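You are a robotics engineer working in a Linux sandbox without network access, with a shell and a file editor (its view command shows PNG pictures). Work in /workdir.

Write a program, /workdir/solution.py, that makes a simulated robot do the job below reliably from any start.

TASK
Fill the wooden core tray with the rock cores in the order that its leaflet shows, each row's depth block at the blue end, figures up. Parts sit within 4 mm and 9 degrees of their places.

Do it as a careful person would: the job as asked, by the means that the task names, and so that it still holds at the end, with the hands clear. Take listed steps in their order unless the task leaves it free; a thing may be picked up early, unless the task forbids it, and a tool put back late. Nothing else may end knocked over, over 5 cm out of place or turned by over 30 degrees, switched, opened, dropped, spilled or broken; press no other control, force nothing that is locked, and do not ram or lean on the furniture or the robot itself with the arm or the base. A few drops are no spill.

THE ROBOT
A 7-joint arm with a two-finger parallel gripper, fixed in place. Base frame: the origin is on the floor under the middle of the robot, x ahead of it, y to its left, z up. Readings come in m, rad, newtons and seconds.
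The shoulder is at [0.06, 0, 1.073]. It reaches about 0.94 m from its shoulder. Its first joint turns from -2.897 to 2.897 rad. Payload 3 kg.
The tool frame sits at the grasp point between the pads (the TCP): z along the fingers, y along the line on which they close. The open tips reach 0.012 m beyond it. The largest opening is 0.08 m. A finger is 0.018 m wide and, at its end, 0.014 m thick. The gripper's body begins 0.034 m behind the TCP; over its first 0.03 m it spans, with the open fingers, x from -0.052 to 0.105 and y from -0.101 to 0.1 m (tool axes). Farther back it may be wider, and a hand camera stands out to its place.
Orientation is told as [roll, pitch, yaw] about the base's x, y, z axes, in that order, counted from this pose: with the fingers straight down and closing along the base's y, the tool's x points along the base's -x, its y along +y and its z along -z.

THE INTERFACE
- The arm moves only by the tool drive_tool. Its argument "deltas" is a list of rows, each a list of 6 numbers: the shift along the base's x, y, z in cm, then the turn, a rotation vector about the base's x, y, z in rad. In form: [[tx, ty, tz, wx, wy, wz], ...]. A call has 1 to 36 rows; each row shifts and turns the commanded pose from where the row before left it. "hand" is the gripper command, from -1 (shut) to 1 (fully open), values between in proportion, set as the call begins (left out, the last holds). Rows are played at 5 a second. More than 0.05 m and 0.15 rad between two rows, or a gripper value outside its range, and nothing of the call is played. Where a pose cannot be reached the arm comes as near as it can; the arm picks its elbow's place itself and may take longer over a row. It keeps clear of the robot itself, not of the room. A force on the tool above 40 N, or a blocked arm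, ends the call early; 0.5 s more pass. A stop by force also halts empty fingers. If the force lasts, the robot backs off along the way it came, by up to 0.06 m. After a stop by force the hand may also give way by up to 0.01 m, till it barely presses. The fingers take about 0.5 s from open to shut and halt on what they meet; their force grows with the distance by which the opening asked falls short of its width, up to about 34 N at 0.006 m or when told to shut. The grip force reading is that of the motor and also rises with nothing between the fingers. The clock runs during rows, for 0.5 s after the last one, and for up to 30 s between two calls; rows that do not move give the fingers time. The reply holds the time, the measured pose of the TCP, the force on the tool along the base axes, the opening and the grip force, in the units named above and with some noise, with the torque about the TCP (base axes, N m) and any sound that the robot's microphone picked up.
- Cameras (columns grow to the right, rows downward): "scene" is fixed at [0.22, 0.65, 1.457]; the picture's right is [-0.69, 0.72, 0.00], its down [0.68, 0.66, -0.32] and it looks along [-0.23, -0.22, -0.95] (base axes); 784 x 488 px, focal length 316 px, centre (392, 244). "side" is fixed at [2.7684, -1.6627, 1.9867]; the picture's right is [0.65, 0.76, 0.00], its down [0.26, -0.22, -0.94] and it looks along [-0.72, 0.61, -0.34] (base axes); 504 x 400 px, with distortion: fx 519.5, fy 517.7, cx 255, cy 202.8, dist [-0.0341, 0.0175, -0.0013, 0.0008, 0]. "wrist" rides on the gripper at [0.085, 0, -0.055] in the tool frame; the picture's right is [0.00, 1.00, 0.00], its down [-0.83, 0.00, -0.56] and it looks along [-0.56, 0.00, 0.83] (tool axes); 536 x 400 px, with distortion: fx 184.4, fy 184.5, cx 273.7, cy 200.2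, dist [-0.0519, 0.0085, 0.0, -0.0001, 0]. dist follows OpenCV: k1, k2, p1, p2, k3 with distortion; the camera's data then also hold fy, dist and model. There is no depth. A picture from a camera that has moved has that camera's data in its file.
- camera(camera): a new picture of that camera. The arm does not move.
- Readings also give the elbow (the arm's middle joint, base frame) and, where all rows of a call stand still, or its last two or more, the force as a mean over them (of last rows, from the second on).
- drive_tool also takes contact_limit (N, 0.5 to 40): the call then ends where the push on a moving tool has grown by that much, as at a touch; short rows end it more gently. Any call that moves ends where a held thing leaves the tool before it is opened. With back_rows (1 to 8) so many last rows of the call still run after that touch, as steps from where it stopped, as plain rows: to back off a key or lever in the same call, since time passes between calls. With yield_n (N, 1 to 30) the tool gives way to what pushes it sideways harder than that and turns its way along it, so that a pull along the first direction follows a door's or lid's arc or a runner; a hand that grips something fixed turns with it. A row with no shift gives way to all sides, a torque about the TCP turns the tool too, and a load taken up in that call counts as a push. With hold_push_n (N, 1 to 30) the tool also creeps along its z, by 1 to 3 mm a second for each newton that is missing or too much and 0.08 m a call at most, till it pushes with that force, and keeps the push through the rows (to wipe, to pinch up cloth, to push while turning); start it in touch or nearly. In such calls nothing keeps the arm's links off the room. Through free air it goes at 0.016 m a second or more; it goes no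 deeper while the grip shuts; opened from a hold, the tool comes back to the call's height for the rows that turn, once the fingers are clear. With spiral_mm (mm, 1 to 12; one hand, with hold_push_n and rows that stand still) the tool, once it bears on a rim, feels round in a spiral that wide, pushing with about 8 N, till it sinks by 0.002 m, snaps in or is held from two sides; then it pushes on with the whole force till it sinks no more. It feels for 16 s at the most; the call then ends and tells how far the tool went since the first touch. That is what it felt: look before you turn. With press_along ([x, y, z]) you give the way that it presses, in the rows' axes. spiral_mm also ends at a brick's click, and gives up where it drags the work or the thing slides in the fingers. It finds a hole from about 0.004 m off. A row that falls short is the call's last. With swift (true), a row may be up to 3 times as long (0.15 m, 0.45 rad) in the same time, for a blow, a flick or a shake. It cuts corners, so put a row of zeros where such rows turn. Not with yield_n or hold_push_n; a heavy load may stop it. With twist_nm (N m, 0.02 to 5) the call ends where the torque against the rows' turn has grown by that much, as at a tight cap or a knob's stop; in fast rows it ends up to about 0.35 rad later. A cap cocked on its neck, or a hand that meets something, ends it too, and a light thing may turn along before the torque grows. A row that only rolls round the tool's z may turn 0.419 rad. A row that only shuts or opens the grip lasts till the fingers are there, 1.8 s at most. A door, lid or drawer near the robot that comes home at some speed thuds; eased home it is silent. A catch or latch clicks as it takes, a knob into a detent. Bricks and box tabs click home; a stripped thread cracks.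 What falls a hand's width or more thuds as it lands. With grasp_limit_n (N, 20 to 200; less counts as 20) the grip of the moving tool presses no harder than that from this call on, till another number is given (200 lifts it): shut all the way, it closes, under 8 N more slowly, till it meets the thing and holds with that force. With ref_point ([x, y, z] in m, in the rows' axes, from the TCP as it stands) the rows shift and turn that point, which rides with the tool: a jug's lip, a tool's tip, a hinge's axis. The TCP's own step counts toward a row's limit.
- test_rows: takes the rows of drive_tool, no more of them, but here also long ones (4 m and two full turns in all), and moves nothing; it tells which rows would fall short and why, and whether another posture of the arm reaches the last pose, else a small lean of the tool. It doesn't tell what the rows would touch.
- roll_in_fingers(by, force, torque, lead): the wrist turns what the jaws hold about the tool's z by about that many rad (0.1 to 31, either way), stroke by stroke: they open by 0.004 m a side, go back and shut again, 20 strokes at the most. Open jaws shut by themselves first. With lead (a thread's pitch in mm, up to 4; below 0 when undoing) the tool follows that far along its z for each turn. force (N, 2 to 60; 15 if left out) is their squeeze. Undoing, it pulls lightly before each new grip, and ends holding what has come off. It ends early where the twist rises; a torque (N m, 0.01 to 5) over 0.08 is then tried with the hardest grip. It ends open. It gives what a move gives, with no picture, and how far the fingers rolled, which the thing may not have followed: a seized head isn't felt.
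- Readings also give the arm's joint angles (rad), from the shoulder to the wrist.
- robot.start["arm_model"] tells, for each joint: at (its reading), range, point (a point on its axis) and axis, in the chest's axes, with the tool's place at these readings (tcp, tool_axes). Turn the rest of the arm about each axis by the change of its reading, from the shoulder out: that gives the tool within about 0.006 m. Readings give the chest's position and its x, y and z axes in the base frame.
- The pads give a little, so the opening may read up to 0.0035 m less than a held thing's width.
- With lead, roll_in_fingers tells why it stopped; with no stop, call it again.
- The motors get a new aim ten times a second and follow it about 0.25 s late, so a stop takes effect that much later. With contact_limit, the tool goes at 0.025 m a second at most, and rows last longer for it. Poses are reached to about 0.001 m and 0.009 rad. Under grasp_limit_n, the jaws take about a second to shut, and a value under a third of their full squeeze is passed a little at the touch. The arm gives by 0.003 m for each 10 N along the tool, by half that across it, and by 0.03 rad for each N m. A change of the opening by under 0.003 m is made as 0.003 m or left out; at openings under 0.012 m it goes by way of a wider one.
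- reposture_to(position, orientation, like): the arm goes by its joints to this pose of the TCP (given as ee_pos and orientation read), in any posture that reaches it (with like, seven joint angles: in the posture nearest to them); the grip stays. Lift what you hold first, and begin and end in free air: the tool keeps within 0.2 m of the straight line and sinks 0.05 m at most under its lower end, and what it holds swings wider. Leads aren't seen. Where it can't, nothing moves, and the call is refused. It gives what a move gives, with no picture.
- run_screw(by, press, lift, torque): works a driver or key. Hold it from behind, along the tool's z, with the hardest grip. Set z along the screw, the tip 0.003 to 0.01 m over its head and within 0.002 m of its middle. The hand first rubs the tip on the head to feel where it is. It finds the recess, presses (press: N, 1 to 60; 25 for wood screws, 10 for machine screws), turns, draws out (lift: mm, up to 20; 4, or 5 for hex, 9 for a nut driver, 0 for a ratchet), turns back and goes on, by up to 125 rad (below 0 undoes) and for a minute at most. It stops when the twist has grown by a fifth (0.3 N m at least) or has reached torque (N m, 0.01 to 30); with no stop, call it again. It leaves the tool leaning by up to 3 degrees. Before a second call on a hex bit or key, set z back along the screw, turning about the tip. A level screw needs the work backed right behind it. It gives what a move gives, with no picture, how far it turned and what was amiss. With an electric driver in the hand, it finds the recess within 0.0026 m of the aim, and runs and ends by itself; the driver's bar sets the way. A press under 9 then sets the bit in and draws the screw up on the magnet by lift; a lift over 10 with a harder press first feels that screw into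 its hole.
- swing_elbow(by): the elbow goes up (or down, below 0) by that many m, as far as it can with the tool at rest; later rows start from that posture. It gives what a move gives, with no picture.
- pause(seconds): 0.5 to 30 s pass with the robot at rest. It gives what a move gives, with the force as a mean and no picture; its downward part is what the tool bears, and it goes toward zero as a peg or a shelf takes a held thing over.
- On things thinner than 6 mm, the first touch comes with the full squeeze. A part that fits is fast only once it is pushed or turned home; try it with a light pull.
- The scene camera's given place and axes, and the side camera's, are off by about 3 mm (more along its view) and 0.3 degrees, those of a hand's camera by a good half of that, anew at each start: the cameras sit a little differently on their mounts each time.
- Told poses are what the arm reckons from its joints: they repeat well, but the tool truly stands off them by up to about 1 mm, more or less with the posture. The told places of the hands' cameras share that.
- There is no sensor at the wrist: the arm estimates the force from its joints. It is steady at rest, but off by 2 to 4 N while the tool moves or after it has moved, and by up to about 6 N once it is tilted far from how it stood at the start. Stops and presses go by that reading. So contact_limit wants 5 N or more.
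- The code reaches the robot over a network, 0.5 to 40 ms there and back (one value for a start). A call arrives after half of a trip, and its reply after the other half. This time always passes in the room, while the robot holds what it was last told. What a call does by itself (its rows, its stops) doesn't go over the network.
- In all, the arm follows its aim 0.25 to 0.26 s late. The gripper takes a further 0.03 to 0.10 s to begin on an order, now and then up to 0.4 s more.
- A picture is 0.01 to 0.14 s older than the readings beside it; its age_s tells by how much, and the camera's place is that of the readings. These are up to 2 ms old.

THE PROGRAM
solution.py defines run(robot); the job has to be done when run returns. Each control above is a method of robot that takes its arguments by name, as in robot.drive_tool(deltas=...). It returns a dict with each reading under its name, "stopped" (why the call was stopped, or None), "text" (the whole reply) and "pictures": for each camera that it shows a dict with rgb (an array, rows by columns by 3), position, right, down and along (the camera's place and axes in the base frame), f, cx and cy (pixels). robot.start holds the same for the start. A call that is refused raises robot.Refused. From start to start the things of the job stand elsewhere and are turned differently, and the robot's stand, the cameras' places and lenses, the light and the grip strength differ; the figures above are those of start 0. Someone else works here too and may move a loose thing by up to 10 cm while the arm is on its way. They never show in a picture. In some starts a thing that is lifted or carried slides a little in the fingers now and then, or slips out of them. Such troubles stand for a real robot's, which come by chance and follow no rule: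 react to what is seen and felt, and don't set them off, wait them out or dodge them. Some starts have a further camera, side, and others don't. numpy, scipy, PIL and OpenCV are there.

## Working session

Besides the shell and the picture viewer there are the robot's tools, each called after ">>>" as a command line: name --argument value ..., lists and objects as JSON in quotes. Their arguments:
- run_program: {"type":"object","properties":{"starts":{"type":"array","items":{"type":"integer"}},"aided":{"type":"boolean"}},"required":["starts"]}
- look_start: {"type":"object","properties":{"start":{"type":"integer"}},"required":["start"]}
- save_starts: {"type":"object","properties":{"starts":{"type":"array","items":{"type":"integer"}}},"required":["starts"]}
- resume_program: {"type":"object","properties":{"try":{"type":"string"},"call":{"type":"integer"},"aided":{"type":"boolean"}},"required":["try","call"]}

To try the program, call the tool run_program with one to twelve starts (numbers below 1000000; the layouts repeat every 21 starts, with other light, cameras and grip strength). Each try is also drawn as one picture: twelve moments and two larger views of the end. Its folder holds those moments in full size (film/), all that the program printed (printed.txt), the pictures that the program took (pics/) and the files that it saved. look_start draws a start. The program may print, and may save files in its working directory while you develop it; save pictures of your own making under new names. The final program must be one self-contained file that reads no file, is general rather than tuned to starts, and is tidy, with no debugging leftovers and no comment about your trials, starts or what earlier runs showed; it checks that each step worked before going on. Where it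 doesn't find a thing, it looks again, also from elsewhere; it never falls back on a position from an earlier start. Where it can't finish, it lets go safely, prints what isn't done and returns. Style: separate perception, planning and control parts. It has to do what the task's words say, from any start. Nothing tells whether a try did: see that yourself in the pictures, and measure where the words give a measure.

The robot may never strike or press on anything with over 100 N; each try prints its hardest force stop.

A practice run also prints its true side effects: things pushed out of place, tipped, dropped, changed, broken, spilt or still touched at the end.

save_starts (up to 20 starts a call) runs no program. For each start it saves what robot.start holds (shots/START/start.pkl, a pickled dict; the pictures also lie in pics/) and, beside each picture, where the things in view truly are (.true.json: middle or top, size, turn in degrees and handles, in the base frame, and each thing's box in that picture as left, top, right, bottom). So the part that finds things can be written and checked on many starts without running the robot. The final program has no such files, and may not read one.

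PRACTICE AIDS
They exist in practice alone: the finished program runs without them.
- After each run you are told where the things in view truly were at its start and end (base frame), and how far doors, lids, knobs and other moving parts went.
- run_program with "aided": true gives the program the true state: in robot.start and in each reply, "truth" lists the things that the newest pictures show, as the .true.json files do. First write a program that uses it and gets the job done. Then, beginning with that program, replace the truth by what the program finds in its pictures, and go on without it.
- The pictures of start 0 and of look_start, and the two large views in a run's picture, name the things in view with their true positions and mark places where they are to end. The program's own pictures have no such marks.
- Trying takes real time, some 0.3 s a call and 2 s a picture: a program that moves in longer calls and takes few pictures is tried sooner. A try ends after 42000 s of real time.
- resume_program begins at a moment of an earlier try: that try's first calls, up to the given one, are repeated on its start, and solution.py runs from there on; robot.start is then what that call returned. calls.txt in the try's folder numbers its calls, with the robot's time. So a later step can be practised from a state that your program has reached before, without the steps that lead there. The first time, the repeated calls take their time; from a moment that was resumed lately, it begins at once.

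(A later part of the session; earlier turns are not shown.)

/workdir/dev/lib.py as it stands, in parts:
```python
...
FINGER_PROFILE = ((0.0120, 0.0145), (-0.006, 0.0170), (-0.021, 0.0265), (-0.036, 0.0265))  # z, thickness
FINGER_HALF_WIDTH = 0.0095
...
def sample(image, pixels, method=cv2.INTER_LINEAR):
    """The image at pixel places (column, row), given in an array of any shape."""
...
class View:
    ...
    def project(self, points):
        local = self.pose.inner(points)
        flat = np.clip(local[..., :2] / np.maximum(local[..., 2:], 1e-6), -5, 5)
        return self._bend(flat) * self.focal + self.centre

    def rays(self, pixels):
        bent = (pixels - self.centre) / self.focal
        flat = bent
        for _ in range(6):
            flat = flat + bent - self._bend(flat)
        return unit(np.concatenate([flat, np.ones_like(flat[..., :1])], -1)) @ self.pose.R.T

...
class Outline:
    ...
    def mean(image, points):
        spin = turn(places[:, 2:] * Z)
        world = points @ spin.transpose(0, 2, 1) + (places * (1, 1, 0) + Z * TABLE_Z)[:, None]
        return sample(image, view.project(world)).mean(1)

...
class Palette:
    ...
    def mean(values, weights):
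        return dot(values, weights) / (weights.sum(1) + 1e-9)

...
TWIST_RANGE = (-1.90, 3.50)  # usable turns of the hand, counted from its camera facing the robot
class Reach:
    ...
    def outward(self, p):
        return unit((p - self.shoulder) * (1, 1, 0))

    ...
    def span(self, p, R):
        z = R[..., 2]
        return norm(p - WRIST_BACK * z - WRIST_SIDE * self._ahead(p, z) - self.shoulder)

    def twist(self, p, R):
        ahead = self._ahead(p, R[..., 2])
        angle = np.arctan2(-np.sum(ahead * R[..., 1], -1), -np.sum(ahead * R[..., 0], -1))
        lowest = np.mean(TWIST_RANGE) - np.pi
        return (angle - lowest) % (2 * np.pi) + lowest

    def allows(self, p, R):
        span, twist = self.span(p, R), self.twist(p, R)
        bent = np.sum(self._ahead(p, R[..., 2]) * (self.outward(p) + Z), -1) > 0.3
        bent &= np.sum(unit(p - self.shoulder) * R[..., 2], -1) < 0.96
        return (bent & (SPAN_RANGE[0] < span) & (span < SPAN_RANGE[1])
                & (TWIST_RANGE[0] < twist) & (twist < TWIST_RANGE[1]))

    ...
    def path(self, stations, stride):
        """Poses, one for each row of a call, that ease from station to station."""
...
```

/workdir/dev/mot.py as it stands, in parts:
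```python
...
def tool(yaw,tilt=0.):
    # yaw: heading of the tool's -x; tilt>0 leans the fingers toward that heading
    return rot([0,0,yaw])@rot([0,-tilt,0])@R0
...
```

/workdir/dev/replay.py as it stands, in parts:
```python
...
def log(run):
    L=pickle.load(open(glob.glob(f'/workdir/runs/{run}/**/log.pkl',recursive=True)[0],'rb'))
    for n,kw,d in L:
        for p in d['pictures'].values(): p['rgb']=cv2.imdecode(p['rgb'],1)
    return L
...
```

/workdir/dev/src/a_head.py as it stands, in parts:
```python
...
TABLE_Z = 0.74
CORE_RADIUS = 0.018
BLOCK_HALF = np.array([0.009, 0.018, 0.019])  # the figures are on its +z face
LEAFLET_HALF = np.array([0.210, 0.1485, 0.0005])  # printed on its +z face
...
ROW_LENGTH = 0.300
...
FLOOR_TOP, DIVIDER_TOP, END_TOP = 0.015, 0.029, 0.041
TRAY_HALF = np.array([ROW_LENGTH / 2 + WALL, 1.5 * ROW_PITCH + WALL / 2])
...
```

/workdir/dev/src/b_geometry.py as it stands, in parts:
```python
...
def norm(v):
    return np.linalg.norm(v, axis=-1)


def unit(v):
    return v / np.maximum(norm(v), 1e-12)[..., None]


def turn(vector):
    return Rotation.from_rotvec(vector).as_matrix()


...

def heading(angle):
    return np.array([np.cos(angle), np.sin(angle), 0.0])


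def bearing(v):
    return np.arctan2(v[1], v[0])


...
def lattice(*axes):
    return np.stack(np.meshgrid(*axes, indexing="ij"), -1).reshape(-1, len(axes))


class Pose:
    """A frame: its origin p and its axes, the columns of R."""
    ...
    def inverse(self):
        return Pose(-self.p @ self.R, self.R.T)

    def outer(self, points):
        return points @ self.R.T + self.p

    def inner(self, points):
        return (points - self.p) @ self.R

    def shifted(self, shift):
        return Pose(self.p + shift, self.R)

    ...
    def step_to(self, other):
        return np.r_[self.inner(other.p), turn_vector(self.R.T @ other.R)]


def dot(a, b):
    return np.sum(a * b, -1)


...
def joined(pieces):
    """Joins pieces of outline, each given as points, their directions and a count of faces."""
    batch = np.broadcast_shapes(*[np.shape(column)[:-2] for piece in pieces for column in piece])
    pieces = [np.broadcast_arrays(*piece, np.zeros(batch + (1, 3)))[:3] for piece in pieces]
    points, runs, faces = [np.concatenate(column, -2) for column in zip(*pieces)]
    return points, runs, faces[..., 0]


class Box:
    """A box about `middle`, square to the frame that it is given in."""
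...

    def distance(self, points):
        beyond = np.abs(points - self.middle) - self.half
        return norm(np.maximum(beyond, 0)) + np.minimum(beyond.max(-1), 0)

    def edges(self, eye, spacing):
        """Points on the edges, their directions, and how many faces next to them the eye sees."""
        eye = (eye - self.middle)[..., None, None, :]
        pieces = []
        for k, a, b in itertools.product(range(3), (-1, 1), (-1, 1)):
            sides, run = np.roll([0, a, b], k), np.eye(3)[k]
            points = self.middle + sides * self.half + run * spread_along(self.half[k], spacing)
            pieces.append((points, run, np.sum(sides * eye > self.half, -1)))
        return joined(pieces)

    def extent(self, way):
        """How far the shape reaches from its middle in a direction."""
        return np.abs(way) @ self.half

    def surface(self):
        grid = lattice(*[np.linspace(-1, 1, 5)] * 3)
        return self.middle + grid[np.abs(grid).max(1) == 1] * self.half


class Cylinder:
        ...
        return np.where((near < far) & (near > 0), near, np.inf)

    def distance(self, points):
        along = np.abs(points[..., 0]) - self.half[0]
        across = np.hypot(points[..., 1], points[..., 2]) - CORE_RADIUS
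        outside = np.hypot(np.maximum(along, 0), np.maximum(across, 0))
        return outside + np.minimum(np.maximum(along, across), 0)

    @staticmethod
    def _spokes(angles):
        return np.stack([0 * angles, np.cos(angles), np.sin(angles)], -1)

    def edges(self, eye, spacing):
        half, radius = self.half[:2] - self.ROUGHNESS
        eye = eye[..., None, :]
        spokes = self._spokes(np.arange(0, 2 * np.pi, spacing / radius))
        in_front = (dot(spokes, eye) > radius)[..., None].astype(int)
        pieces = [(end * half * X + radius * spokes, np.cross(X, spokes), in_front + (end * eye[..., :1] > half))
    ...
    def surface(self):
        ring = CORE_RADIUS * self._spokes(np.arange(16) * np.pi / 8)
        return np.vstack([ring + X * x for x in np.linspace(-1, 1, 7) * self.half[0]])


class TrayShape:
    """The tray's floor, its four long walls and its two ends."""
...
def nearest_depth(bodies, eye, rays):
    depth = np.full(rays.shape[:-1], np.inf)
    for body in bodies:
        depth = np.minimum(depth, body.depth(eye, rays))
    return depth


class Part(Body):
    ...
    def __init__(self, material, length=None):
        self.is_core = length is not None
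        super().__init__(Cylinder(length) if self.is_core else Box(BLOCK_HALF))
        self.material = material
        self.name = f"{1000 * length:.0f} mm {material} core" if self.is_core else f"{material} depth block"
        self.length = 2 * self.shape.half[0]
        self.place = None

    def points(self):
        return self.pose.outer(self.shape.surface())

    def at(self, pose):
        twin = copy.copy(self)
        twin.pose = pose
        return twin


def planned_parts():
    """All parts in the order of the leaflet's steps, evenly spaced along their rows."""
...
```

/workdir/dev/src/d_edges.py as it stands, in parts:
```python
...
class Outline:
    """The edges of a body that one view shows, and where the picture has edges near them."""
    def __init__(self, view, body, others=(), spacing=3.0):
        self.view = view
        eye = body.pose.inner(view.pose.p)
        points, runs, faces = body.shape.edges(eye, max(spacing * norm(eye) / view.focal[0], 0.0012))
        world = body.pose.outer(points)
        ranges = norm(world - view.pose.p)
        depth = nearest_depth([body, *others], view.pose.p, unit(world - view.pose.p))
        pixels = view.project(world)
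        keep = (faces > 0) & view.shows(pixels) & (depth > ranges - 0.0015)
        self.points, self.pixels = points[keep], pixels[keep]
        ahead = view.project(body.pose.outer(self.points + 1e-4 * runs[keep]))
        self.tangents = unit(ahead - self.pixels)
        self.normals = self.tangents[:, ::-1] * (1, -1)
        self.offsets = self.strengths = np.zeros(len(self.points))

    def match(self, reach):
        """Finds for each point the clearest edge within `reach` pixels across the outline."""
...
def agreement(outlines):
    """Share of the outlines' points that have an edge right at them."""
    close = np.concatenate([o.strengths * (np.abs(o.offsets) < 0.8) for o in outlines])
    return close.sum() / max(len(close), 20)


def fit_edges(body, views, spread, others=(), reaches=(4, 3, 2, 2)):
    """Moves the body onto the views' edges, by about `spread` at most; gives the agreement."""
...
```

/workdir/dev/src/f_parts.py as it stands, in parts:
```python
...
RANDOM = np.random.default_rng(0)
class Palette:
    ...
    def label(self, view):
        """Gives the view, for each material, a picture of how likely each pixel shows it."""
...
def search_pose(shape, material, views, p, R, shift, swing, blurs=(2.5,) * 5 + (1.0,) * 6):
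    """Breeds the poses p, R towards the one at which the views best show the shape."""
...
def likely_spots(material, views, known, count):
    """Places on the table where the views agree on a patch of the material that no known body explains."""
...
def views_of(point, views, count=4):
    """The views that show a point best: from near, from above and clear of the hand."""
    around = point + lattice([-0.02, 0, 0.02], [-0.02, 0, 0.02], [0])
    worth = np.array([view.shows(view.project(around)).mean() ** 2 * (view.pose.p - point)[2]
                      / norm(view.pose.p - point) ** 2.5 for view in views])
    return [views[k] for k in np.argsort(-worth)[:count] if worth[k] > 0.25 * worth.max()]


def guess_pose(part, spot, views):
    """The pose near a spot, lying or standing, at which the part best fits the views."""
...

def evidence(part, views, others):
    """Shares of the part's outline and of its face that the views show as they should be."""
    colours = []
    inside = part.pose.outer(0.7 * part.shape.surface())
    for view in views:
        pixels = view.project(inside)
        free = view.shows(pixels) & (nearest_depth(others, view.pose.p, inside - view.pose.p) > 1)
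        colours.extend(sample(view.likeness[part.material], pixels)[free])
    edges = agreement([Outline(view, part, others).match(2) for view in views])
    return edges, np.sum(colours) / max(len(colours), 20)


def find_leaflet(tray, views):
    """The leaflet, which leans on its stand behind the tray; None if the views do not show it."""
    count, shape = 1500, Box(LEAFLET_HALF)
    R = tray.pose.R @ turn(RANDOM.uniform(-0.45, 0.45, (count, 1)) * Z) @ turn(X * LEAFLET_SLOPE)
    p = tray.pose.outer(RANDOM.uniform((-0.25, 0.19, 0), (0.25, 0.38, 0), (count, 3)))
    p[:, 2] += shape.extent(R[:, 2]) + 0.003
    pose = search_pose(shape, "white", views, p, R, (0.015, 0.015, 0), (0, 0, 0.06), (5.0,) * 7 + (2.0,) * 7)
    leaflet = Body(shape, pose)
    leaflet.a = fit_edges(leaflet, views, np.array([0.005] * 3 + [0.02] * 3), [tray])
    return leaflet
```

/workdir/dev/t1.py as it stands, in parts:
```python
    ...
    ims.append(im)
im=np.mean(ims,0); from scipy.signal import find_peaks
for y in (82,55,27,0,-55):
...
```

View /workdir/dev/t.png

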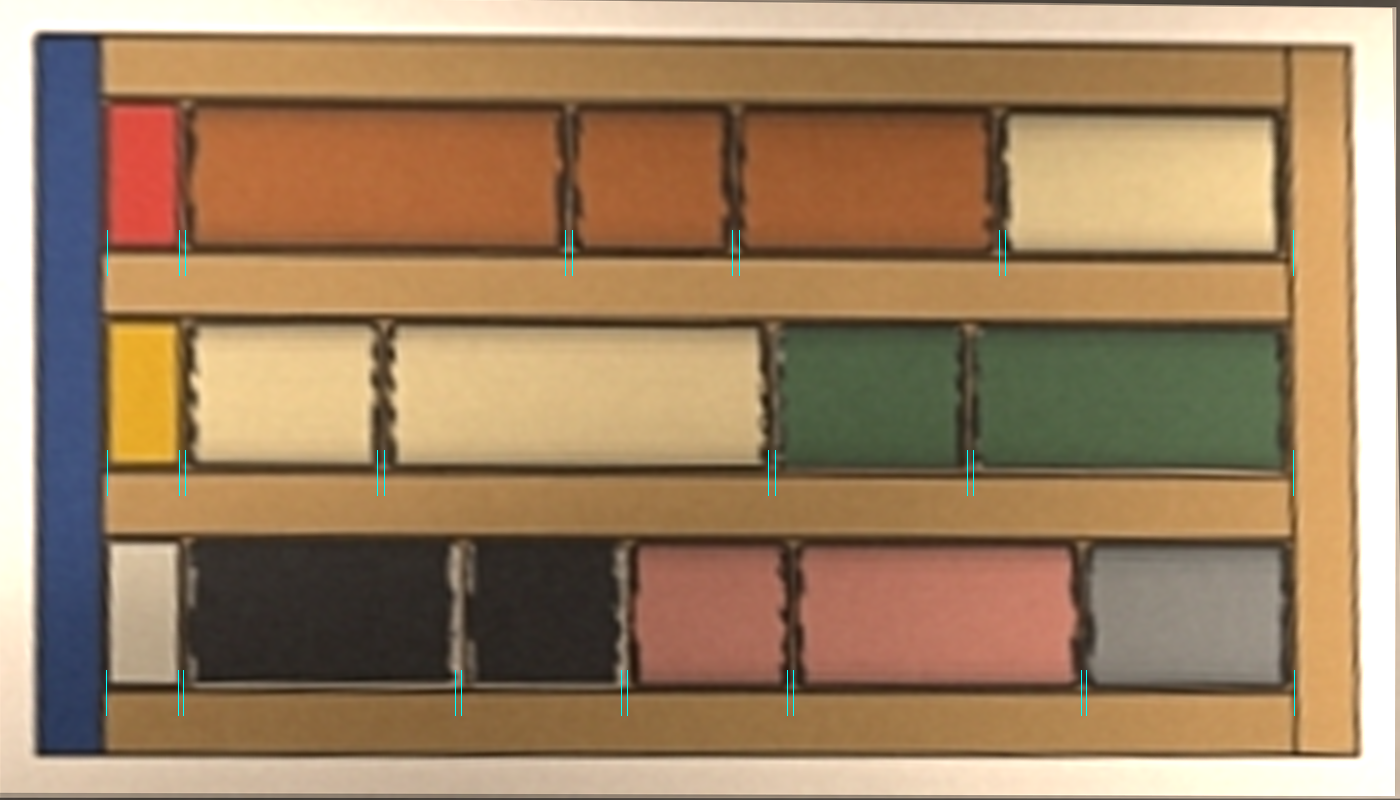

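```bash
cd /workdir/dev && python - <<'E'
s=open('t1.py').read()
s=s.replace("im=np.mean(ims,0);","""im=np.mean(ims,0); g=cv2.GaussianBlur(np.log(im.max(2)),(0,0),1)
def line(lo,hi,rng,vert):
    P=[]
    for t in rng:
        pr=(g[t-8:t+8,lo:hi].mean(0) if vert else g[lo:hi,t-8:t+8].mean(1)); k=pr.argmin(); k=k+.5*(pr[k-1]-pr[k+1])/(pr[k-1]-2*pr[k]+pr[k+1]); P.append((t,lo+k))
    a,b=np.polyfit(*np.array(P).T,1); return np.array([-1,a,b]) if vert else np.array([a,-1,b])
Ls=[line(90,115,[62,280,497,720],1),line(1275,1310,[75,290,505,725],1),line(20,60,range(150,1250,50),0),line(735,775,range(150,1250,50),0)]
cs=[np.cross(Ls[i],Ls[j]) for i,j in((0,2),(1,2),(1,3),(0,3))]; cs=np.float32([c[:2]/c[2] for c in cs])
im=cv2.warpPerspective(im,cv2.getPerspectiveTransform(cs,np.float32([[100,40],[1300,40],[1300,760],[100,760]])),(1400,800),flags=cv2.INTER_CUBIC)
pass;""")
open('t1.py','w').write(s)
E
python t1.py
```

```text
82 [-174.25 -164.   -150.25   54.5   150.    165.25]
55 [-164.   -148.75 -127.5   -34.    -31.      7.5    10.25   76.5   147.75
  165.5 ]
27 [-164.25 -150.     13.75  150.    165.5 ]
0 [-174.75 -164.   -148.75 -128.    -80.5    17.25   20.75   66.     69.25
  147.75  165.5 ]
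-55 [-164.25 -149.   -129.25  -65.    -58.75  -23.    -17.25   21.75   24.
   95.5   148.25  165.5 ]/workdir/dev/t1.py:25: RuntimeWarning: invalid value encountered in log
  r=int((100-y)*4); h=50 if y%55==0 else 14; pr=np.log(im[r-h:r+h].mean((0,2))+5); pk,_=find_peaks(-pr,prominence=.08); print(y,pk/4-175)
```

View /workdir/dev/t.png

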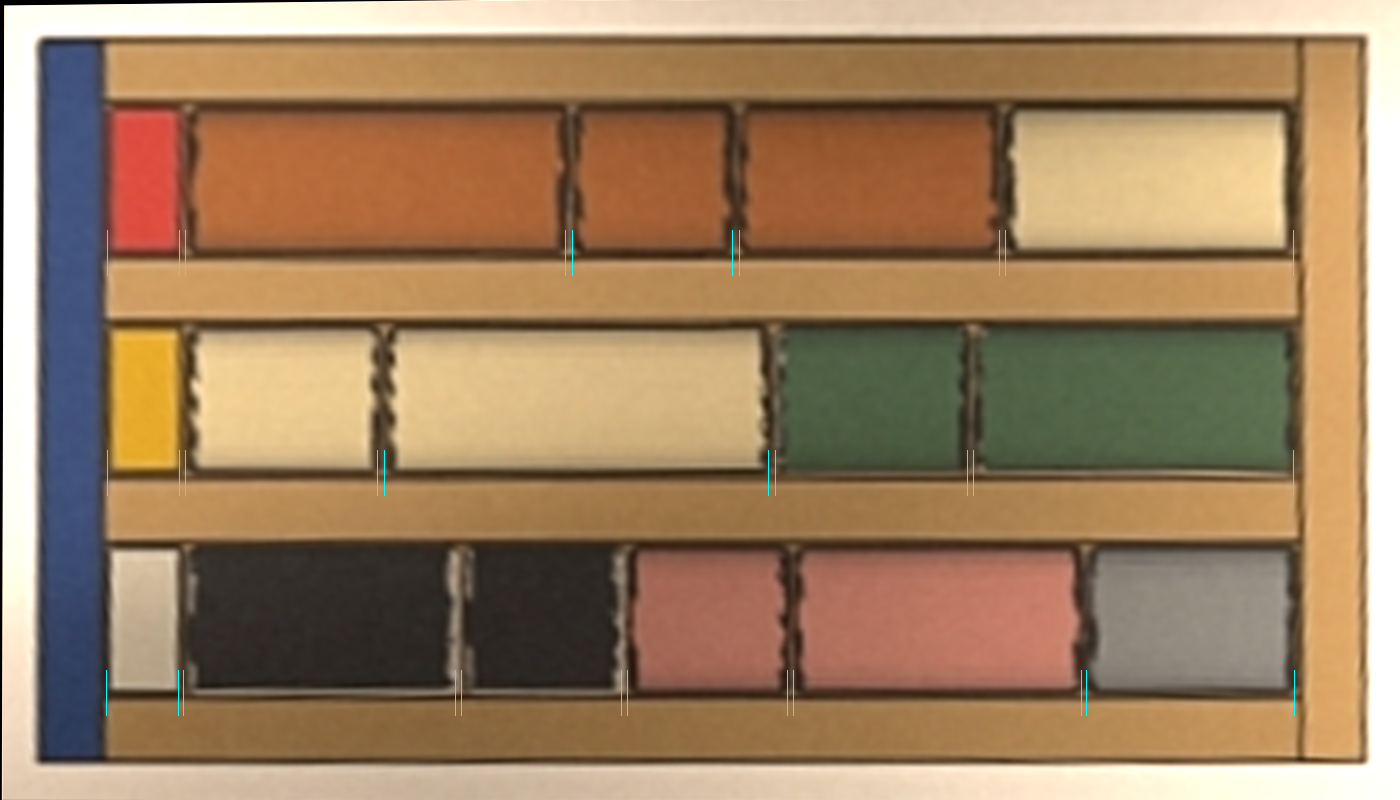

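```bash
cd /workdir/dev && python - <<'E'
p='src/b_geometry.py'; s=open(p).read()
s=s.replace('''    def surface(self):
        grid = lattice(*[np.linspace(-1, 1, 5)] * 3)
''','''    def surface(self, spacing=0.009):
        grid = lattice(*[np.linspace(-1, 1, 2 + int(2 * half / spacing)) for half in self.half])
''')
s=s.replace('''        return joined(pieces)


class Body:''','''        return joined(pieces)

    def extent(self, way):
        return 0 * way[..., 0]


class Body:''')
s=s.replace('''def heading(angle):''','''def turn_onto(a, b):
    """The shortest turn that takes direction a to direction b."""
    return turn(unit(np.cross(a, b)) * np.arctan2(norm(np.cross(a, b)), a @ b))


def frame(y, z):
    return np.stack(np.broadcast_arrays(np.cross(y, z), y, z), -1)


def heading(angle):''')
s=s.replace('''    def distance(self, points):
        return self.shape.distance(self.pose.inner(points))
''','''    def distance(self, points):
        return self.shape.distance(self.pose.inner(points))

    def at(self, pose):
        twin = copy.copy(self)
        twin.pose = pose
        return twin
''')
s=s.replace('''        return self.pose.outer(self.shape.surface())

    def at(self, pose):
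        twin = copy.copy(self)
        twin.pose = pose
        return twin
''','''        return self.pose.outer(self.shape.surface())

    def bottom(self):
        return self.pose.p[2] - self.shape.extent(self.pose.R[2])
''')
s=s.replace("        self.place = None\n","        self.place = None\n        self.last_seen = None\n")
open(p,'w').write(s)

p='src/d_edges.py'; s=open(p).read()
s=s.replace('''        self.offsets = self.strengths = np.zeros(len(self.points))
''','''        self.offsets = self.strengths = np.zeros(len(self.points))
        self.slack = np.maximum(0.8, 0.0011 * view.focal[0] / ranges[keep])
''').replace("np.abs(o.offsets) < 0.8","np.abs(o.offsets) < o.slack")
open(p,'w').write(s)

p='src/f_parts.py'; s=open(p).read()
a=s.index('def evidence'); b=s.index('def find_leaflet')
s=s[:a]+'''def evidence(part, views, others):
    """From 0 to 1, how well the views bear out the part's outline and colour at its pose."""
    outlines = [Outline(view, part, others).match(3) for view in views]
    inside, outside = [], []
    for view, outline in zip(views, outlines):
        middle, likeness = view.project(part.pose.p), view.likeness[part.material]
        inside.extend(sample(likeness, middle + 0.7 * (outline.pixels - middle)))
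        beyond = outline.pixels + 4 * unit(outline.pixels - middle)
        bare = np.isinf(nearest_depth([part, *others], view.pose.p, view.rays(beyond)))
        outside.extend(sample(likeness, beyond) * bare * (part.material != "white"))
    colour = (np.sum(inside) - 2 * np.sum(outside)) / max(len(inside), 20)
    return agreement(outlines) * np.sqrt(max(colour, 0))


def settle(part, views, others, spread=0.003):
    """Fits the part's pose to the views and gives the evidence for it."""
    swing = 0.1 if len(views) > 1 else 0.02
    fit_edges(part, views, np.array([spread] * 3 + [0 if part.is_core else swing, swing, 0.1]), others)
    return evidence(part, views, others)


def lettering(block, face, views, others):
    """How strongly a face of a block is marked; None where no view shows that face well."""
    half = block.shape.half
    across = [np.eye(3)[k] * half[k] for k in range(3) if not face[k]]
    points = block.pose.outer(face * half + lattice(np.linspace(-0.7, 0.7, 13), np.linspace(-0.8, 0.8, 29)) @ across)
    marks = []
    for view in views:
        sights, pixels = points - view.pose.p, view.project(points)
        free = view.shows(pixels) & (nearest_depth(others, view.pose.p, sights) > 1)
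        if free.mean() > 0.7 and unit(sights.mean(0)) @ block.pose.R @ face < -0.4 and norm(sights[0]) < 0.33:
            light = sample(view.tones, pixels)[:, 0].reshape(13, 29)
            detail = ndimage.gaussian_filter(light, 0.8) - ndimage.gaussian_filter(light, 4)
            marks.append(np.percentile(np.abs(detail).ravel()[free], 70))
    return max(marks, default=None)


'''+s[b:]
a=s.index('    leaflet = Body(shape, pose)')
s=s[:a]+'''    leaflet = Body(shape, pose)
    return leaflet if fit_edges(leaflet, views, np.array([0.005] * 3 + [0.02] * 3), [tray]) > 0.65 else None
'''
open(p,'w').write(s)
E
cat > src/g_scene.py <<'E'


# ======================================================================================
# Perception: what is known of the table
# ======================================================================================

SURE = 0.5  # evidence from which a part counts as found
RIB_TOP = 0.013  # of the boards on which cores may lie, over the table


class Ground:
    """A map of where the table top is bare."""

    CELL, CELLS = 0.01, 241

    def __init__(self):
        steps = (np.arange(self.CELLS) - self.CELLS // 2) * self.CELL
        self.grid = lattice(steps, steps, [TABLE_Z]).reshape(self.CELLS, self.CELLS, 3)
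        self.bare, self.weight = np.zeros((2, self.CELLS, self.CELLS))

    def update(self, view, bodies):
        near = norm(self.grid - view.pose.p) < min(0.45, 2 * (view.pose.p[2] - TABLE_Z))
        pixels = view.project(self.grid[near])
        seen = view.shows(pixels) & (nearest_depth(bodies, view.pose.p, self.grid[near] - view.pose.p) > 1)
        near[near] = seen
        self.weight[near] = 0.6 * self.weight[near] + 1
        self.bare[near] += (sample(view.likeness["white"], pixels[seen]) - self.bare[near]) / self.weight[near]

    def is_bare(self, points):
        cells = np.clip(np.round(points[..., :2] / self.CELL).astype(int) + self.CELLS // 2, 0, self.CELLS - 1)
        return self.bare[cells[..., 0], cells[..., 1]] > 0.5

    def height(self, points):
        return TABLE_Z + RIB_TOP * ~self.is_bare(points)


class Scene:
    """The tray, the leaflet and the parts, as last seen."""

    def __init__(self):
        self.tray = Body(TrayShape())
        self.parts = planned_parts()
        self.ground = Ground()
        self.table = self.leaflet = self.palette = None

    def bodies(self, *without):
        return [body for body in (self.tray, self.leaflet, *self.parts)
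                if body is not None and body.pose is not None and body not in without]

    def missing(self):
        return [part for part in self.parts if part.pose is None]

    def take_in(self, view):
        self.ground.update(self.palette.label(view), self.bodies())

    def lose(self, part):
        part.last_seen, part.pose = part.pose.p, None

    # ---- the tray ----

    def in_tray(self):
        return [part for part in self.parts
                if part.pose is not None and np.all(np.abs(self.tray.pose.inner(part.pose.p)[:2]) < TRAY_HALF)]

    def move_tray(self, pose):
        for part in self.in_tray():
            part.pose = pose @ self.tray.pose.inverse() @ part.pose
        self.tray.pose = pose

    def tray_has_moved(self, view):
        others, twin = self.bodies(self.tray), self.tray.at(self.tray.pose)
        before = agreement([Outline(view, twin, others).match(3)])
        after = fit_edges(twin, [view], np.array([0.003, 0.003, 0, 0, 0, 0.02]), others, (6, 4, 3, 3))
        step = self.tray.pose.step_to(twin.pose)
        return before < 0.35 or (after > before + 0.1 and norm(step[:2]) + 0.15 * abs(step[5]) > 0.002)

    def search_tray(self, views, shift):
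        """Finds the tray anew, up to `shift` from where it was, and moves its contents along."""
        count = 1500
        p = self.tray.pose.p + RANDOM.uniform(-shift, shift, (count, 3)) * np.linspace(0, 1, count)[:, None] ** 0.4
        R = turn(RANDOM.normal(0, 1.5 * shift, (count, 1)) * Z) @ self.tray.pose.R
        p[:, 2], R[0] = TABLE_Z, self.tray.pose.R
        self.move_tray(search_pose(self.tray.shape, "wood", views, p, R, (0.008, 0.008, 0), (0, 0, 0.04)))

    def refit_tray(self, views):
        twin = self.tray.at(self.tray.pose)
        fit = fit_edges(twin, views, np.array([0.005, 0.005, 0.0003, 0, 0, 0.03]), self.bodies(self.tray))
        self.move_tray(twin.pose)
        return fit

    # ---- the parts ----

    def confirm(self, part, views):
        """Refits a part near where it was; False, and the part counts as lost, if it is not there."""
        others, twin = self.bodies(part), part.at(part.pose)
        trials = [(settle(twin, views, others), twin)]
        if trials[0][0] < 0.7:
            twin = part.at(guess_pose(part, part.pose.p, views))
            trials.append((settle(twin, views, others) * self._fits_among(twin, others) - 0.08, twin))
        support, twin = max(trials, key=lambda trial: trial[0])
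        if support < SURE - 0.1:
            self.lose(part)
            return False
        self._accept(part, twin.pose)
        return True

    def review(self, views):
        """Checks every part that the views show well, and searches them for the missing ones."""
        for part in self.parts:
            if part.pose is not None:
                good = [view for view in views_of(part.pose.p, views) if self.shows(view, part)]
                if good:
                    self.confirm(part, good)
        for _ in range(3):
            if not self._find_missing(views):
                break

    def shows(self, view, part):
        points, sight = part.points(), part.pose.p - view.pose.p
        free = nearest_depth(self.bodies(part, self.tray), view.pose.p, points - view.pose.p) > 0.97
        return (norm(sight) < 0.36 and unit(sight)[2] < -0.6 and free.mean() > 0.6
                and view.shows(view.project(points)).mean() > 0.85)

    def _find_missing(self, views):
        trials, known = [], self.bodies()
        for material in {part.material: None for part in self.missing()}:
            alike = [part for part in self.missing() if part.material == material]
            for spot in likely_spots(material, views, self.bodies(self.tray), 2 * len(alike) + 2):
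                best = views_of(spot, views)
                for part in alike:
                    twin = part.at(guess_pose(part, spot, best))
                    trials.append((settle(twin, best, known) - 0.1 * (len(best) < 2), part, twin))
        for support, part, twin in sorted(trials, key=lambda trial: -trial[0]):
            if support > SURE and part.pose is None and self._fits_among(twin, self.bodies()):
                self._accept(part, twin.pose)
        return len(self.bodies()) > len(known)

    @staticmethod
    def _fits_among(part, bodies):
        """Whether the part rests on something, and not within another body."""
        points = np.vstack([part.points(), (part.points() + part.pose.p) / 2])
        nearest = min(body.distance(points).min() for body in bodies)
        return nearest > -0.006 and -0.006 < part.bottom() - TABLE_Z < (0.06 if nearest < 0.005 else 0.022)

    @staticmethod
    def _accept(part, pose):
        axis = pose.R[:, 0]
        if part.is_core and abs(axis[2]) < 0.9:
            side = unit(np.cross(Z, axis))
            pose = Pose(pose.p, frame(side, np.cross(axis, side)))
        part.pose, part.last_seen = pose, pose.p

    def orient_block(self, block, views):
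        """Turns the block's frame so that z is its marked face; gives the faces still to be looked at."""
        faces = [Z, Y, -Y, -Z]
        marks = [lettering(block, face, views, self.bodies(block)) for face in faces]
        best = int(np.argmax([mark or 0 for mark in marks]))
        unseen = sorted((face for face, mark in zip(faces, marks) if mark is None),
                        key=lambda face: block.pose.R[2] @ face)
        marked = (marks[best] or 0) > 0.03 or not unseen
        pending = [] if marked else [block.pose.R @ face for face in unseen[1:]]
        face = block.pose.R @ (faces[best] if marked else unseen[0])
        block.pose = Pose(block.pose.p, frame(np.cross(face, block.pose.R[:, 0]), face))
        return pending

    def misfit(self, part):
        """The part's offset from its place, in the tray's axes, and the angle by which it is askew."""
        pose = self.tray.pose.inverse() @ part.pose
        level = abs(pose.R[0, 0]) if part.is_core else min(abs(pose.R[0, 0]), pose.R[2, 2])
        return pose.p - part.place, np.arccos(min(level, 1))

    def is_seated(self, part, within=0.012):
        if part.pose is None:
            return False
        offset, askew = self.misfit(part)
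        return abs(offset[0]) < within and norm(offset[1:]) < 0.0045 and askew < 0.14

    def room_for(self, part):
        """Lowest and highest x in its row at which the part clears the walls and the other parts."""
        low, high = -ROW_LENGTH / 2, ROW_LENGTH / 2
        for other in self.in_tray():
            points = self.tray.pose.inner(other.points())
            xs = points[np.abs(points[:, 1] - part.place[1]) < CORE_RADIUS, 0]
            if other is not part and len(xs):
                low, high = (max(low, xs.max()), high) if xs.mean() < part.place[0] else (low, min(high, xs.min()))
        return low + part.length / 2, high - part.length / 2
E
cat > src/i_planner.py <<'E'


# ======================================================================================
# Planning: views, grasps and routes
# ======================================================================================

FULL_GAP = 0.08
TOOL_DOWN = np.diag([-1.0, 1.0, -1.0])
CARRY_Z = TABLE_Z + 0.064  # whatever travels stays above this
HAND_BODY = np.vstack([
    Box((0.023, 0.102, 0.013), (0, 0, -0.047)).surface(0.018),
    Box((0.033, 0.102, 0.025), (0, 0, -0.085)).surface(0.03),
    Box((0.040, 0.024, 0.037), (0.066, 0, -0.073)).surface(0.02),  # camera
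    Box((0.016, 0.030, 0.026), (-0.037, 0, -0.084)).surface(0.025),
    Box((0.060, 0.060, 0.080), (0, 0, -0.190)).surface(0.05),  # wrist
])
LEAFLET_STAND = Box(LEAFLET_HALF + (0.004, 0.004, 0.08), -0.078 * Z)

# Camera places for measuring the tray: x, y, z in its frame, the hand's turn and its lean.
TRAY_VIEWS = ((0, -0.03, 0.28, 1.57, -0.3), (0, -0.05, 0.22, 1.57, 0.4), (-0.14, 0, 0.2, 0.25, 0),
              (0, 0.06, 0.22, 4.41, -0.3), (0.14, 0, 0.2, 3.14, 0))


def finger_points(gap):
    levels = np.array([0.0122, 0.006, 0, -0.006, -0.013, -0.021, -0.033])
    thickness = np.interp(-levels, *np.transpose(FINGER_PROFILE) * [[-1], [1]])
    return np.array([(x * FINGER_HALF_WIDTH, side * (gap / 2 + share * thick), z)
                     for z, thick in zip(levels, thickness)
                     for x, side, share in itertools.product((-1, 0, 1), (-1, 1), (0, 0.5, 1))])


def placed(points, p, R):
    """The points of a frame, for each of its poses p, R."""
    return p[:, None] + points @ R.transpose(0, 2, 1)


def cheapest(costs, surcharge, chunk=60):
    """Index of the least cost plus surcharge, which is worked out only where it may matter."""
    best, least = None, np.inf
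    order = np.argsort(costs)
    for start in range(0, len(order), chunk):
        indices = order[start:start + chunk]
        if costs[indices[0]] >= least:
            break
        totals = costs[indices] + surcharge(indices)
        if totals.min() < least:
            best, least = indices[totals.argmin()], totals.min()
    return best


class Grasp:
    """A way to take a part: the tool's pose and opening, and how the part then sits in the tool."""

    def __init__(self, part, tool, width, opening):
        self.part, self.tool, self.width, self.opening = part, tool, width, opening
        grip = tool.inverse() @ part.pose
        if part.is_core and abs(grip.R[1, 0]) > 0.7:
            grip.R = frame(X, -Z)
        elif part.is_core:
            top = unit(np.cross(grip.R[:, 0], Y))
            grip.R = frame(Y, -top * np.sign(top[2] + 1e-9))
        if grip.R[0, 0] < 0:
            grip.R = grip.R * (-1, -1, 1)
        self.grip = grip

    def load(self):
        return self.grip.outer(self.part.shape.surface())

    def suits_tray(self):
        """Whether the part, so held, can be let go just above the tray's floor."""
        tips = self.grip.inner(finger_points(self.width))
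        drop = DIVIDER_TOP - self.part.place[2] - tips[:, 2].min()
        beside_wall = tips[tips[:, 2] + self.part.place[2] + max(drop, 0) < END_TOP, 0] + self.part.place[0]
        return (abs(self.grip.R[1, 1]) > 0.9 and self.grip.R[2, 2] < -0.94 and drop < 0.007
                and np.all(np.abs(beside_wall) < ROW_LENGTH / 2))


class Planner:
    """Chooses tool poses that the arm can reach and that keep the hand off the things of the scene."""

    def __init__(self, scene, reach, camera):
        self.scene, self.reach, self.camera = scene, reach, camera

    def _table_span(self):
        """Least and greatest x, y in the table's axes between which things have been seen on it."""
        points = [part.last_seen for part in self.scene.parts if part.last_seen is not None]
        corners = np.vstack([self.scene.table.inner(np.reshape(points, (-1, 3)))[:, :2], self.scene.span])
        return corners.min(0), corners.max(0)

    def _distance(self, points, without):
        """For each row of points, how far they stay from the bodies and from what lies round the table."""
        scene = self.scene
        flat = scene.table.inner(points)[..., :2]
        low, high = scene.span
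        least = np.min([flat[..., 0] - min(low[0] - 0.11, -0.52), max(high[0] + 0.11, 0.62) - flat[..., 0],
                        max(high[1] + 0.11, 0.42) - flat[..., 1]], (0, 2)) + 0.015
        for body in scene.bodies(*without):
            body = Body(LEAFLET_STAND, body.pose) if body is scene.leaflet else body
            near = norm(points - body.pose.p) < norm(body.shape.half) + 0.06
            near &= points[..., 2] < body.pose.p[2] + (0.09 if body is scene.tray else 0.2)
            np.minimum.at(least, np.nonzero(near)[0], body.distance(points[near]))
        return least

    def clearance(self, p, R, fingers, without=(), floor=np.inf):
        """The hand's clearance at poses p, R. Under the fingers, the ground is no higher than `floor`."""
        body, fingers = placed(HAND_BODY, p, R), placed(fingers, p, R)
        ground = self.scene.ground.height
        return np.min([self._distance(body, ()  if floor < np.inf else without) - 0.002,
                       self._distance(fingers, without),
                       (body[..., 2] - ground(body)).min(1),
                       4 * (fingers[..., 2] - np.minimum(ground(fingers), floor)).min(1),
                       norm((body - self.reach.shoulder)[..., :2]).min(1) - 0.14], 0)

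    # ---- views ----

    def tray_view(self, x, y, z, yaw, lean):
        R = self.scene.tray.pose.R @ turn(Z * yaw) @ turn(-Y * lean) @ TOOL_DOWN
        p = self.scene.tray.pose.outer(np.array([x, y, z])) - R @ self.camera.p
        while self.reach.span(p, R) > 0.68:
            p = p - 0.01 * self.reach.outward(p)
        return self.reach.pose(p, R[:, 2], np.clip(self.reach.twist(p, R), *TWIST_RANGE))

    def vantage(self, target, way, distance, like):
        """A pose, turned much as `like`, whose camera sees the target from about `way` and `distance`."""
        yaw, lean, down, aside, farther = lattice(np.arange(24) * np.pi / 12, (-0.6, -0.3, 0, 0.3, 0.6),
                                                  (0.1, 0.3, 0.5), (-0.35, 0, 0.35), (1, 1.3, 1.7)).T
        R = turn((yaw + bearing(like.R[:, 1]))[:, None] * Z) @ turn(lean[:, None] * Y) @ TOOL_DOWN
        sights = np.einsum("nij,nj->ni", R, unit(np.column_stack([-np.sin(down), aside, np.cos(down)])))
        p = target - sights * distance * farther[:, None] - R @ self.camera.p
        costs = (norm(sights + way) + 0.3 * np.abs(lean) + 0.3 * np.abs(aside) + farther
                 + 0.15 * np.abs(self.reach.twist(p, R) - self.reach.twist(like.p, like.R)))
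        costs[~self.reach.allows(p, R) | (self.reach.span(p, R) > 0.69) | (p[:, 2] < CARRY_Z + 0.025)] = np.inf
        fingers = finger_points(FULL_GAP)
        best = cheapest(costs, lambda k: np.where(self.clearance(p[k], R[k], fingers) > 0.018, 0, np.inf))
        return None if best is None else Pose(p[best], R[best])

    # ---- grasps ----

    @staticmethod
    def _closings(part):
        """Lines along which the fingers may close on the part, with its width there and a cost."""
        axis = part.pose.R[:, 0]
        if not part.is_core:
            return [(part.pose.R[:, k], 2 * BLOCK_HALF[k], float(k != 1))
                    for k in range(3) if abs(part.pose.R[2, k]) < 0.72]
        if abs(axis[2]) > 0.9:
            return [(unit(np.cross(heading(a), axis)), 2 * CORE_RADIUS, 0) for a in np.arange(8) * np.pi / 8]
        side = unit(np.cross(Z, axis))
        closings = [(turn(axis * roll) @ side, 2 * CORE_RADIUS, 1.5 * abs(roll)) for roll in (0, -0.12, 0.12, -0.24, 0.24)]
        return closings + [(axis, part.length, 1.3)] * int(part.length < FULL_GAP - 0.006)

    def _grasp_options(self, part):
        """Arrays of tool places, tool axes, widths, openings and costs."""
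        options = []
        top = part.pose.R[:, 2]
        toppled = abs(part.pose.R[2, 0]) > 0.9 if part.is_core else top[2] < 0.7
        for (line, width, cost), sign in itertools.product(self._closings(part), (-1, 1)):
            y = sign * line
            up = unit((Z if toppled or abs(top @ y) > 0.7 else top) @ (np.eye(3) - np.outer(y, y)))
            ahead = np.cross(up, y)
            high, long = part.shape.extent(up @ part.pose.R), part.shape.extent(ahead @ part.pose.R)
            if part.is_core and not toppled:
                rises, shift = np.array([0.0055, 0.0075, 0.0090]), 0
            else:
                rises, shift = high - np.array([0.007, 0.012, 0.001]), 0.003
            shifts = [shift] + [s for s in (0, -0.007, 0.007, -0.014, 0.014, -0.022, 0.022) if abs(s) < long - 0.008]
            pitch, along, rise, margin = lattice(
                np.radians([0, -10, 10, -20, 20, -30, 30, -38, 38, -45, 45, -50, 50, -55, 55]),
                np.unique(shifts), rises, (0.007, 0.004, 0.002)).T
            back = np.outer(np.cos(pitch), up) + np.outer(np.sin(pitch), ahead)
            p = part.pose.p + np.outer(along, ahead) + np.outer(rise, up)
            opening = np.minimum(width + 2 * margin, FULL_GAP)
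            costs = cost + 30 * np.abs(along - shift) + 150 * np.abs(rise - rises[0]) + 0.0012 / margin
            if not toppled:
                costs += 1.5 * np.abs(pitch) + (np.abs(pitch) > 0.2)
            else:
                rights = np.abs(np.sin(pitch)) if part.is_core or top[2] < -0.7 else back @ top
                costs += np.where(rights > 0.74, 4 * (1 - rights), 4 + 1.5 * np.abs(pitch))
            options.append((p, frame(y, -back), np.full(len(p), width), opening, costs))
        return [np.concatenate(column) for column in zip(*options)]

    def grasp(self, part, without=(), avoid=()):
        """The best grasp of the part that is unlike the tool poses in `avoid`; None if there is none."""
        p, R, widths, openings, costs = self._grasp_options(part)
        costs += 60 * np.maximum(self.reach.span(p, R) - 0.705, 0)
        costs += 0.03 * np.abs(self.reach.twist(p, R) - 1.2)
        for pose in avoid:
            costs += 1.5 * (np.einsum("nij,ij->n", R, pose.R) > 2.9)
        costs[~self.reach.allows(p, R) | ~self.reach.allows(p + 0.06 * Z, R)] = np.inf
        fingers = {opening: finger_points(opening) for opening in np.unique(openings)}

        def surcharge(k):
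            points = np.array([fingers[opening] for opening in openings[k]])
            room = np.min([self.clearance(p[k] + lift * Z, R[k], points, (part, *without), part.bottom() + 0.005)
                           for lift in (0, 0.012, 0.06)], 0)
            return np.where(room > -0.0005, 300 * np.maximum(0.004 - room, 0), np.inf)

        best = cheapest(costs, surcharge)
        return None if best is None else Grasp(part, Pose(p[best], R[best]), widths[best], openings[best])

    def hindrance(self, part):
        """A neighbour that can be taken away so that the part can be grasped."""
        near = [other for other in self.scene.parts if other is not part and other.pose is not None
                and other.distance(part.points()).min() < 0.035]
        near.sort(key=lambda other: (self.scene.is_seated(other), other.distance(part.pose.p)))
        movable = [other for other in near if self.grasp(other)]
        return next((other for other in movable if self.grasp(part, without=[other])), next(iter(movable), None))

    def set_down(self, grasp, tool):
        """A tool pose that stands the held part on a free spot of the table, right way up if it can."""
        scene, grip = self.scene, grasp.grip
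        sides = np.vstack([grip.R.T, -grip.R.T])
        up = grip.R[:, 2] if grip.R[2, 2] < -0.45 else sides[sides[:, 2].argmin()]
        pitch = np.arctan2(up[0], -up[2])
        spots = scene.ground.grid[::2, ::2].reshape(-1, 3)
        flat, radius = scene.table.inner(spots)[:, :2], norm((spots - self.reach.shoulder)[:, :2])
        inside = np.minimum(flat - scene.span[0], scene.span[1] - flat).min(1)
        usable = (inside > 0) & (radius > 0.33) & (radius < 0.74) & scene.ground.is_bare(spots)
        spots = spots[usable]
        room = self._distance(spots[:, None] + 0.02 * Z, [grasp.part])
        worth = (norm(spots - tool.p) + norm(spots - scene.tray.pose.p) + 40 * np.maximum(0.06 - room, 0)
                 + 15 * np.maximum(0.05 - inside[usable], 0) + 4 * np.maximum(0.42 - radius[usable], 0))
        spot, yaw, lean = lattice(np.argsort(worth)[:150], np.arange(12) * np.pi / 6, (0, 0.15, 0.27)).T
        spot, lean = spot.astype(int), np.minimum(lean, abs(pitch))
        R = scene.table.R @ turn(yaw[:, None] * Z) @ TOOL_DOWN @ turn((pitch - np.sign(pitch) * lean)[:, None] * Y)
        p = spots[spot] + grasp.part.shape.extent((R @ grip.R)[:, 2])[:, None] * Z - R @ grip.p
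        costs = (worth[spot] + 5 * lean + 0.1 * np.abs(self.reach.twist(p, R) - self.reach.twist(tool.p, tool.R))
                 + dot(R @ grip.R[:, 2], self.reach.outward(p)))
        costs[~self.reach.allows(p, R) | ~self.reach.allows(p + 0.07 * Z, R)] = np.inf
        fingers = finger_points(min(grasp.width + 0.014, FULL_GAP))

        def surcharge(k):
            load = placed(grasp.load(), p[k], R[k])
            middle = load.mean(1, keepdims=True)
            hand = self.clearance(p[k] + 0.002 * Z, R[k], fingers, [grasp.part])
            return (np.where(hand > 0.002, 100 * np.maximum(0.012 - hand, 0), np.inf)
                    + 150 * np.maximum(0.03 - self._distance(load, [grasp.part]), 0)
                    + 10 * np.mean(~scene.ground.is_bare(load + 0.012 * unit(load - middle)), 1))

        best = cheapest(costs, surcharge)
        return None if best is None else Pose(p[best], R[best])

    def seat(self, grasp, x, lift=0.0):
        """The tool pose that has the held part at x in its row, `lift` over its seat or as low as it goes."""
        part = grasp.part
        tips = grasp.grip.inner(finger_points(grasp.width))[:, 2].min()
        z = max(part.place[2] + lift, DIVIDER_TOP + 0.0008 - tips)
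        return self.scene.tray.pose @ Pose((x, part.place[1], z)) @ grasp.grip.inverse()

    # ---- routes ----

    def raised(self, tool, points):
        """The pose straight above, at which the hand and the given points of the tool are at carrying height."""
        return tool.shifted(Z * max(CARRY_Z - tool.outer(np.vstack([points, HAND_BODY]))[:, 2].min(), 0))

    def route(self, start, goal, points, without):
        """Stations that lead to the goal, with a detour towards the robot or upward where needed."""
        routes = []
        for back, up in ((0, 0), (0, 0.02), (0.05, 0), (0.1, 0), (0.05, 0.04), (0.16, 0.01), (0, 0.07),
                         (0.1, 0.07), (0.22, 0.03), (0.16, 0.12), (0.05, 0.25)):
            vias = []
            for end in (start, goal):
                behind = max(self.scene.table.inner(end.p)[1] + 0.04, 0)
                vias.append(end.shifted(up * Z - min(back, behind) * self.scene.table.R[:, 1]))
            stations = [via for via, end in zip(vias, (start, goal)) if norm(via.p - end.p) > 0] + [goal]
            poses = [start] + self.reach.path([start, *stations], 0.02)
            p, R = np.array([pose.p for pose in poses]), np.array([pose.R for pose in poses])
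            room = self.clearance(p, R, points, without)
            if room.min() >= min(0.009, room[0] - 0.001, room[-1] - 0.001):
                return stations
            routes.append((room.min(), stations))
        return max(routes, key=lambda route: route[0])[1]
E
python - <<'E'
p='/workdir/dev/src/i_planner.py'; s=open(p).read()
a=s.index('    def _table_span'); b=s.index('    def _distance')
s=s[:a]+s[b:]
s=s.replace("self._distance(body, ()  if floor < np.inf else without) - 0.002","self._distance(body, without) - 0.002")
s=s.replace('''                           for lift in (0, 0.012, 0.06)], 0)
''','''                           for lift in (0, 0.012, 0.06)], 0)
            room = np.minimum(room, part.distance(placed(HAND_BODY, p[k], R[k])).min(1) + 0.002)
''')
open(p,'w').write(s)
p='/workdir/dev/src/g_scene.py'; s=open(p).read()
s=s.replace('''        self.table = self.leaflet = self.palette = None
''','''        self.table = self.leaflet = self.palette = None
        self.span = np.array([-TRAY_HALF, TRAY_HALF])  # in the table's axes, of all that has stood on it
''')
s=s.replace('''    @staticmethod
    def _accept(part, pose):''','''    def _accept(self, part, pose):''')
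s=s.replace('''        part.pose, part.last_seen = pose, pose.p
''','''        part.pose = pose
        flat = self.table.inner(pose.p)[:2]
        self.span = np.array([np.minimum(self.span[0], flat), np.maximum(self.span[1], flat)])
''')
open(p,'w').write(s)
E
```

```text
(no output)
```

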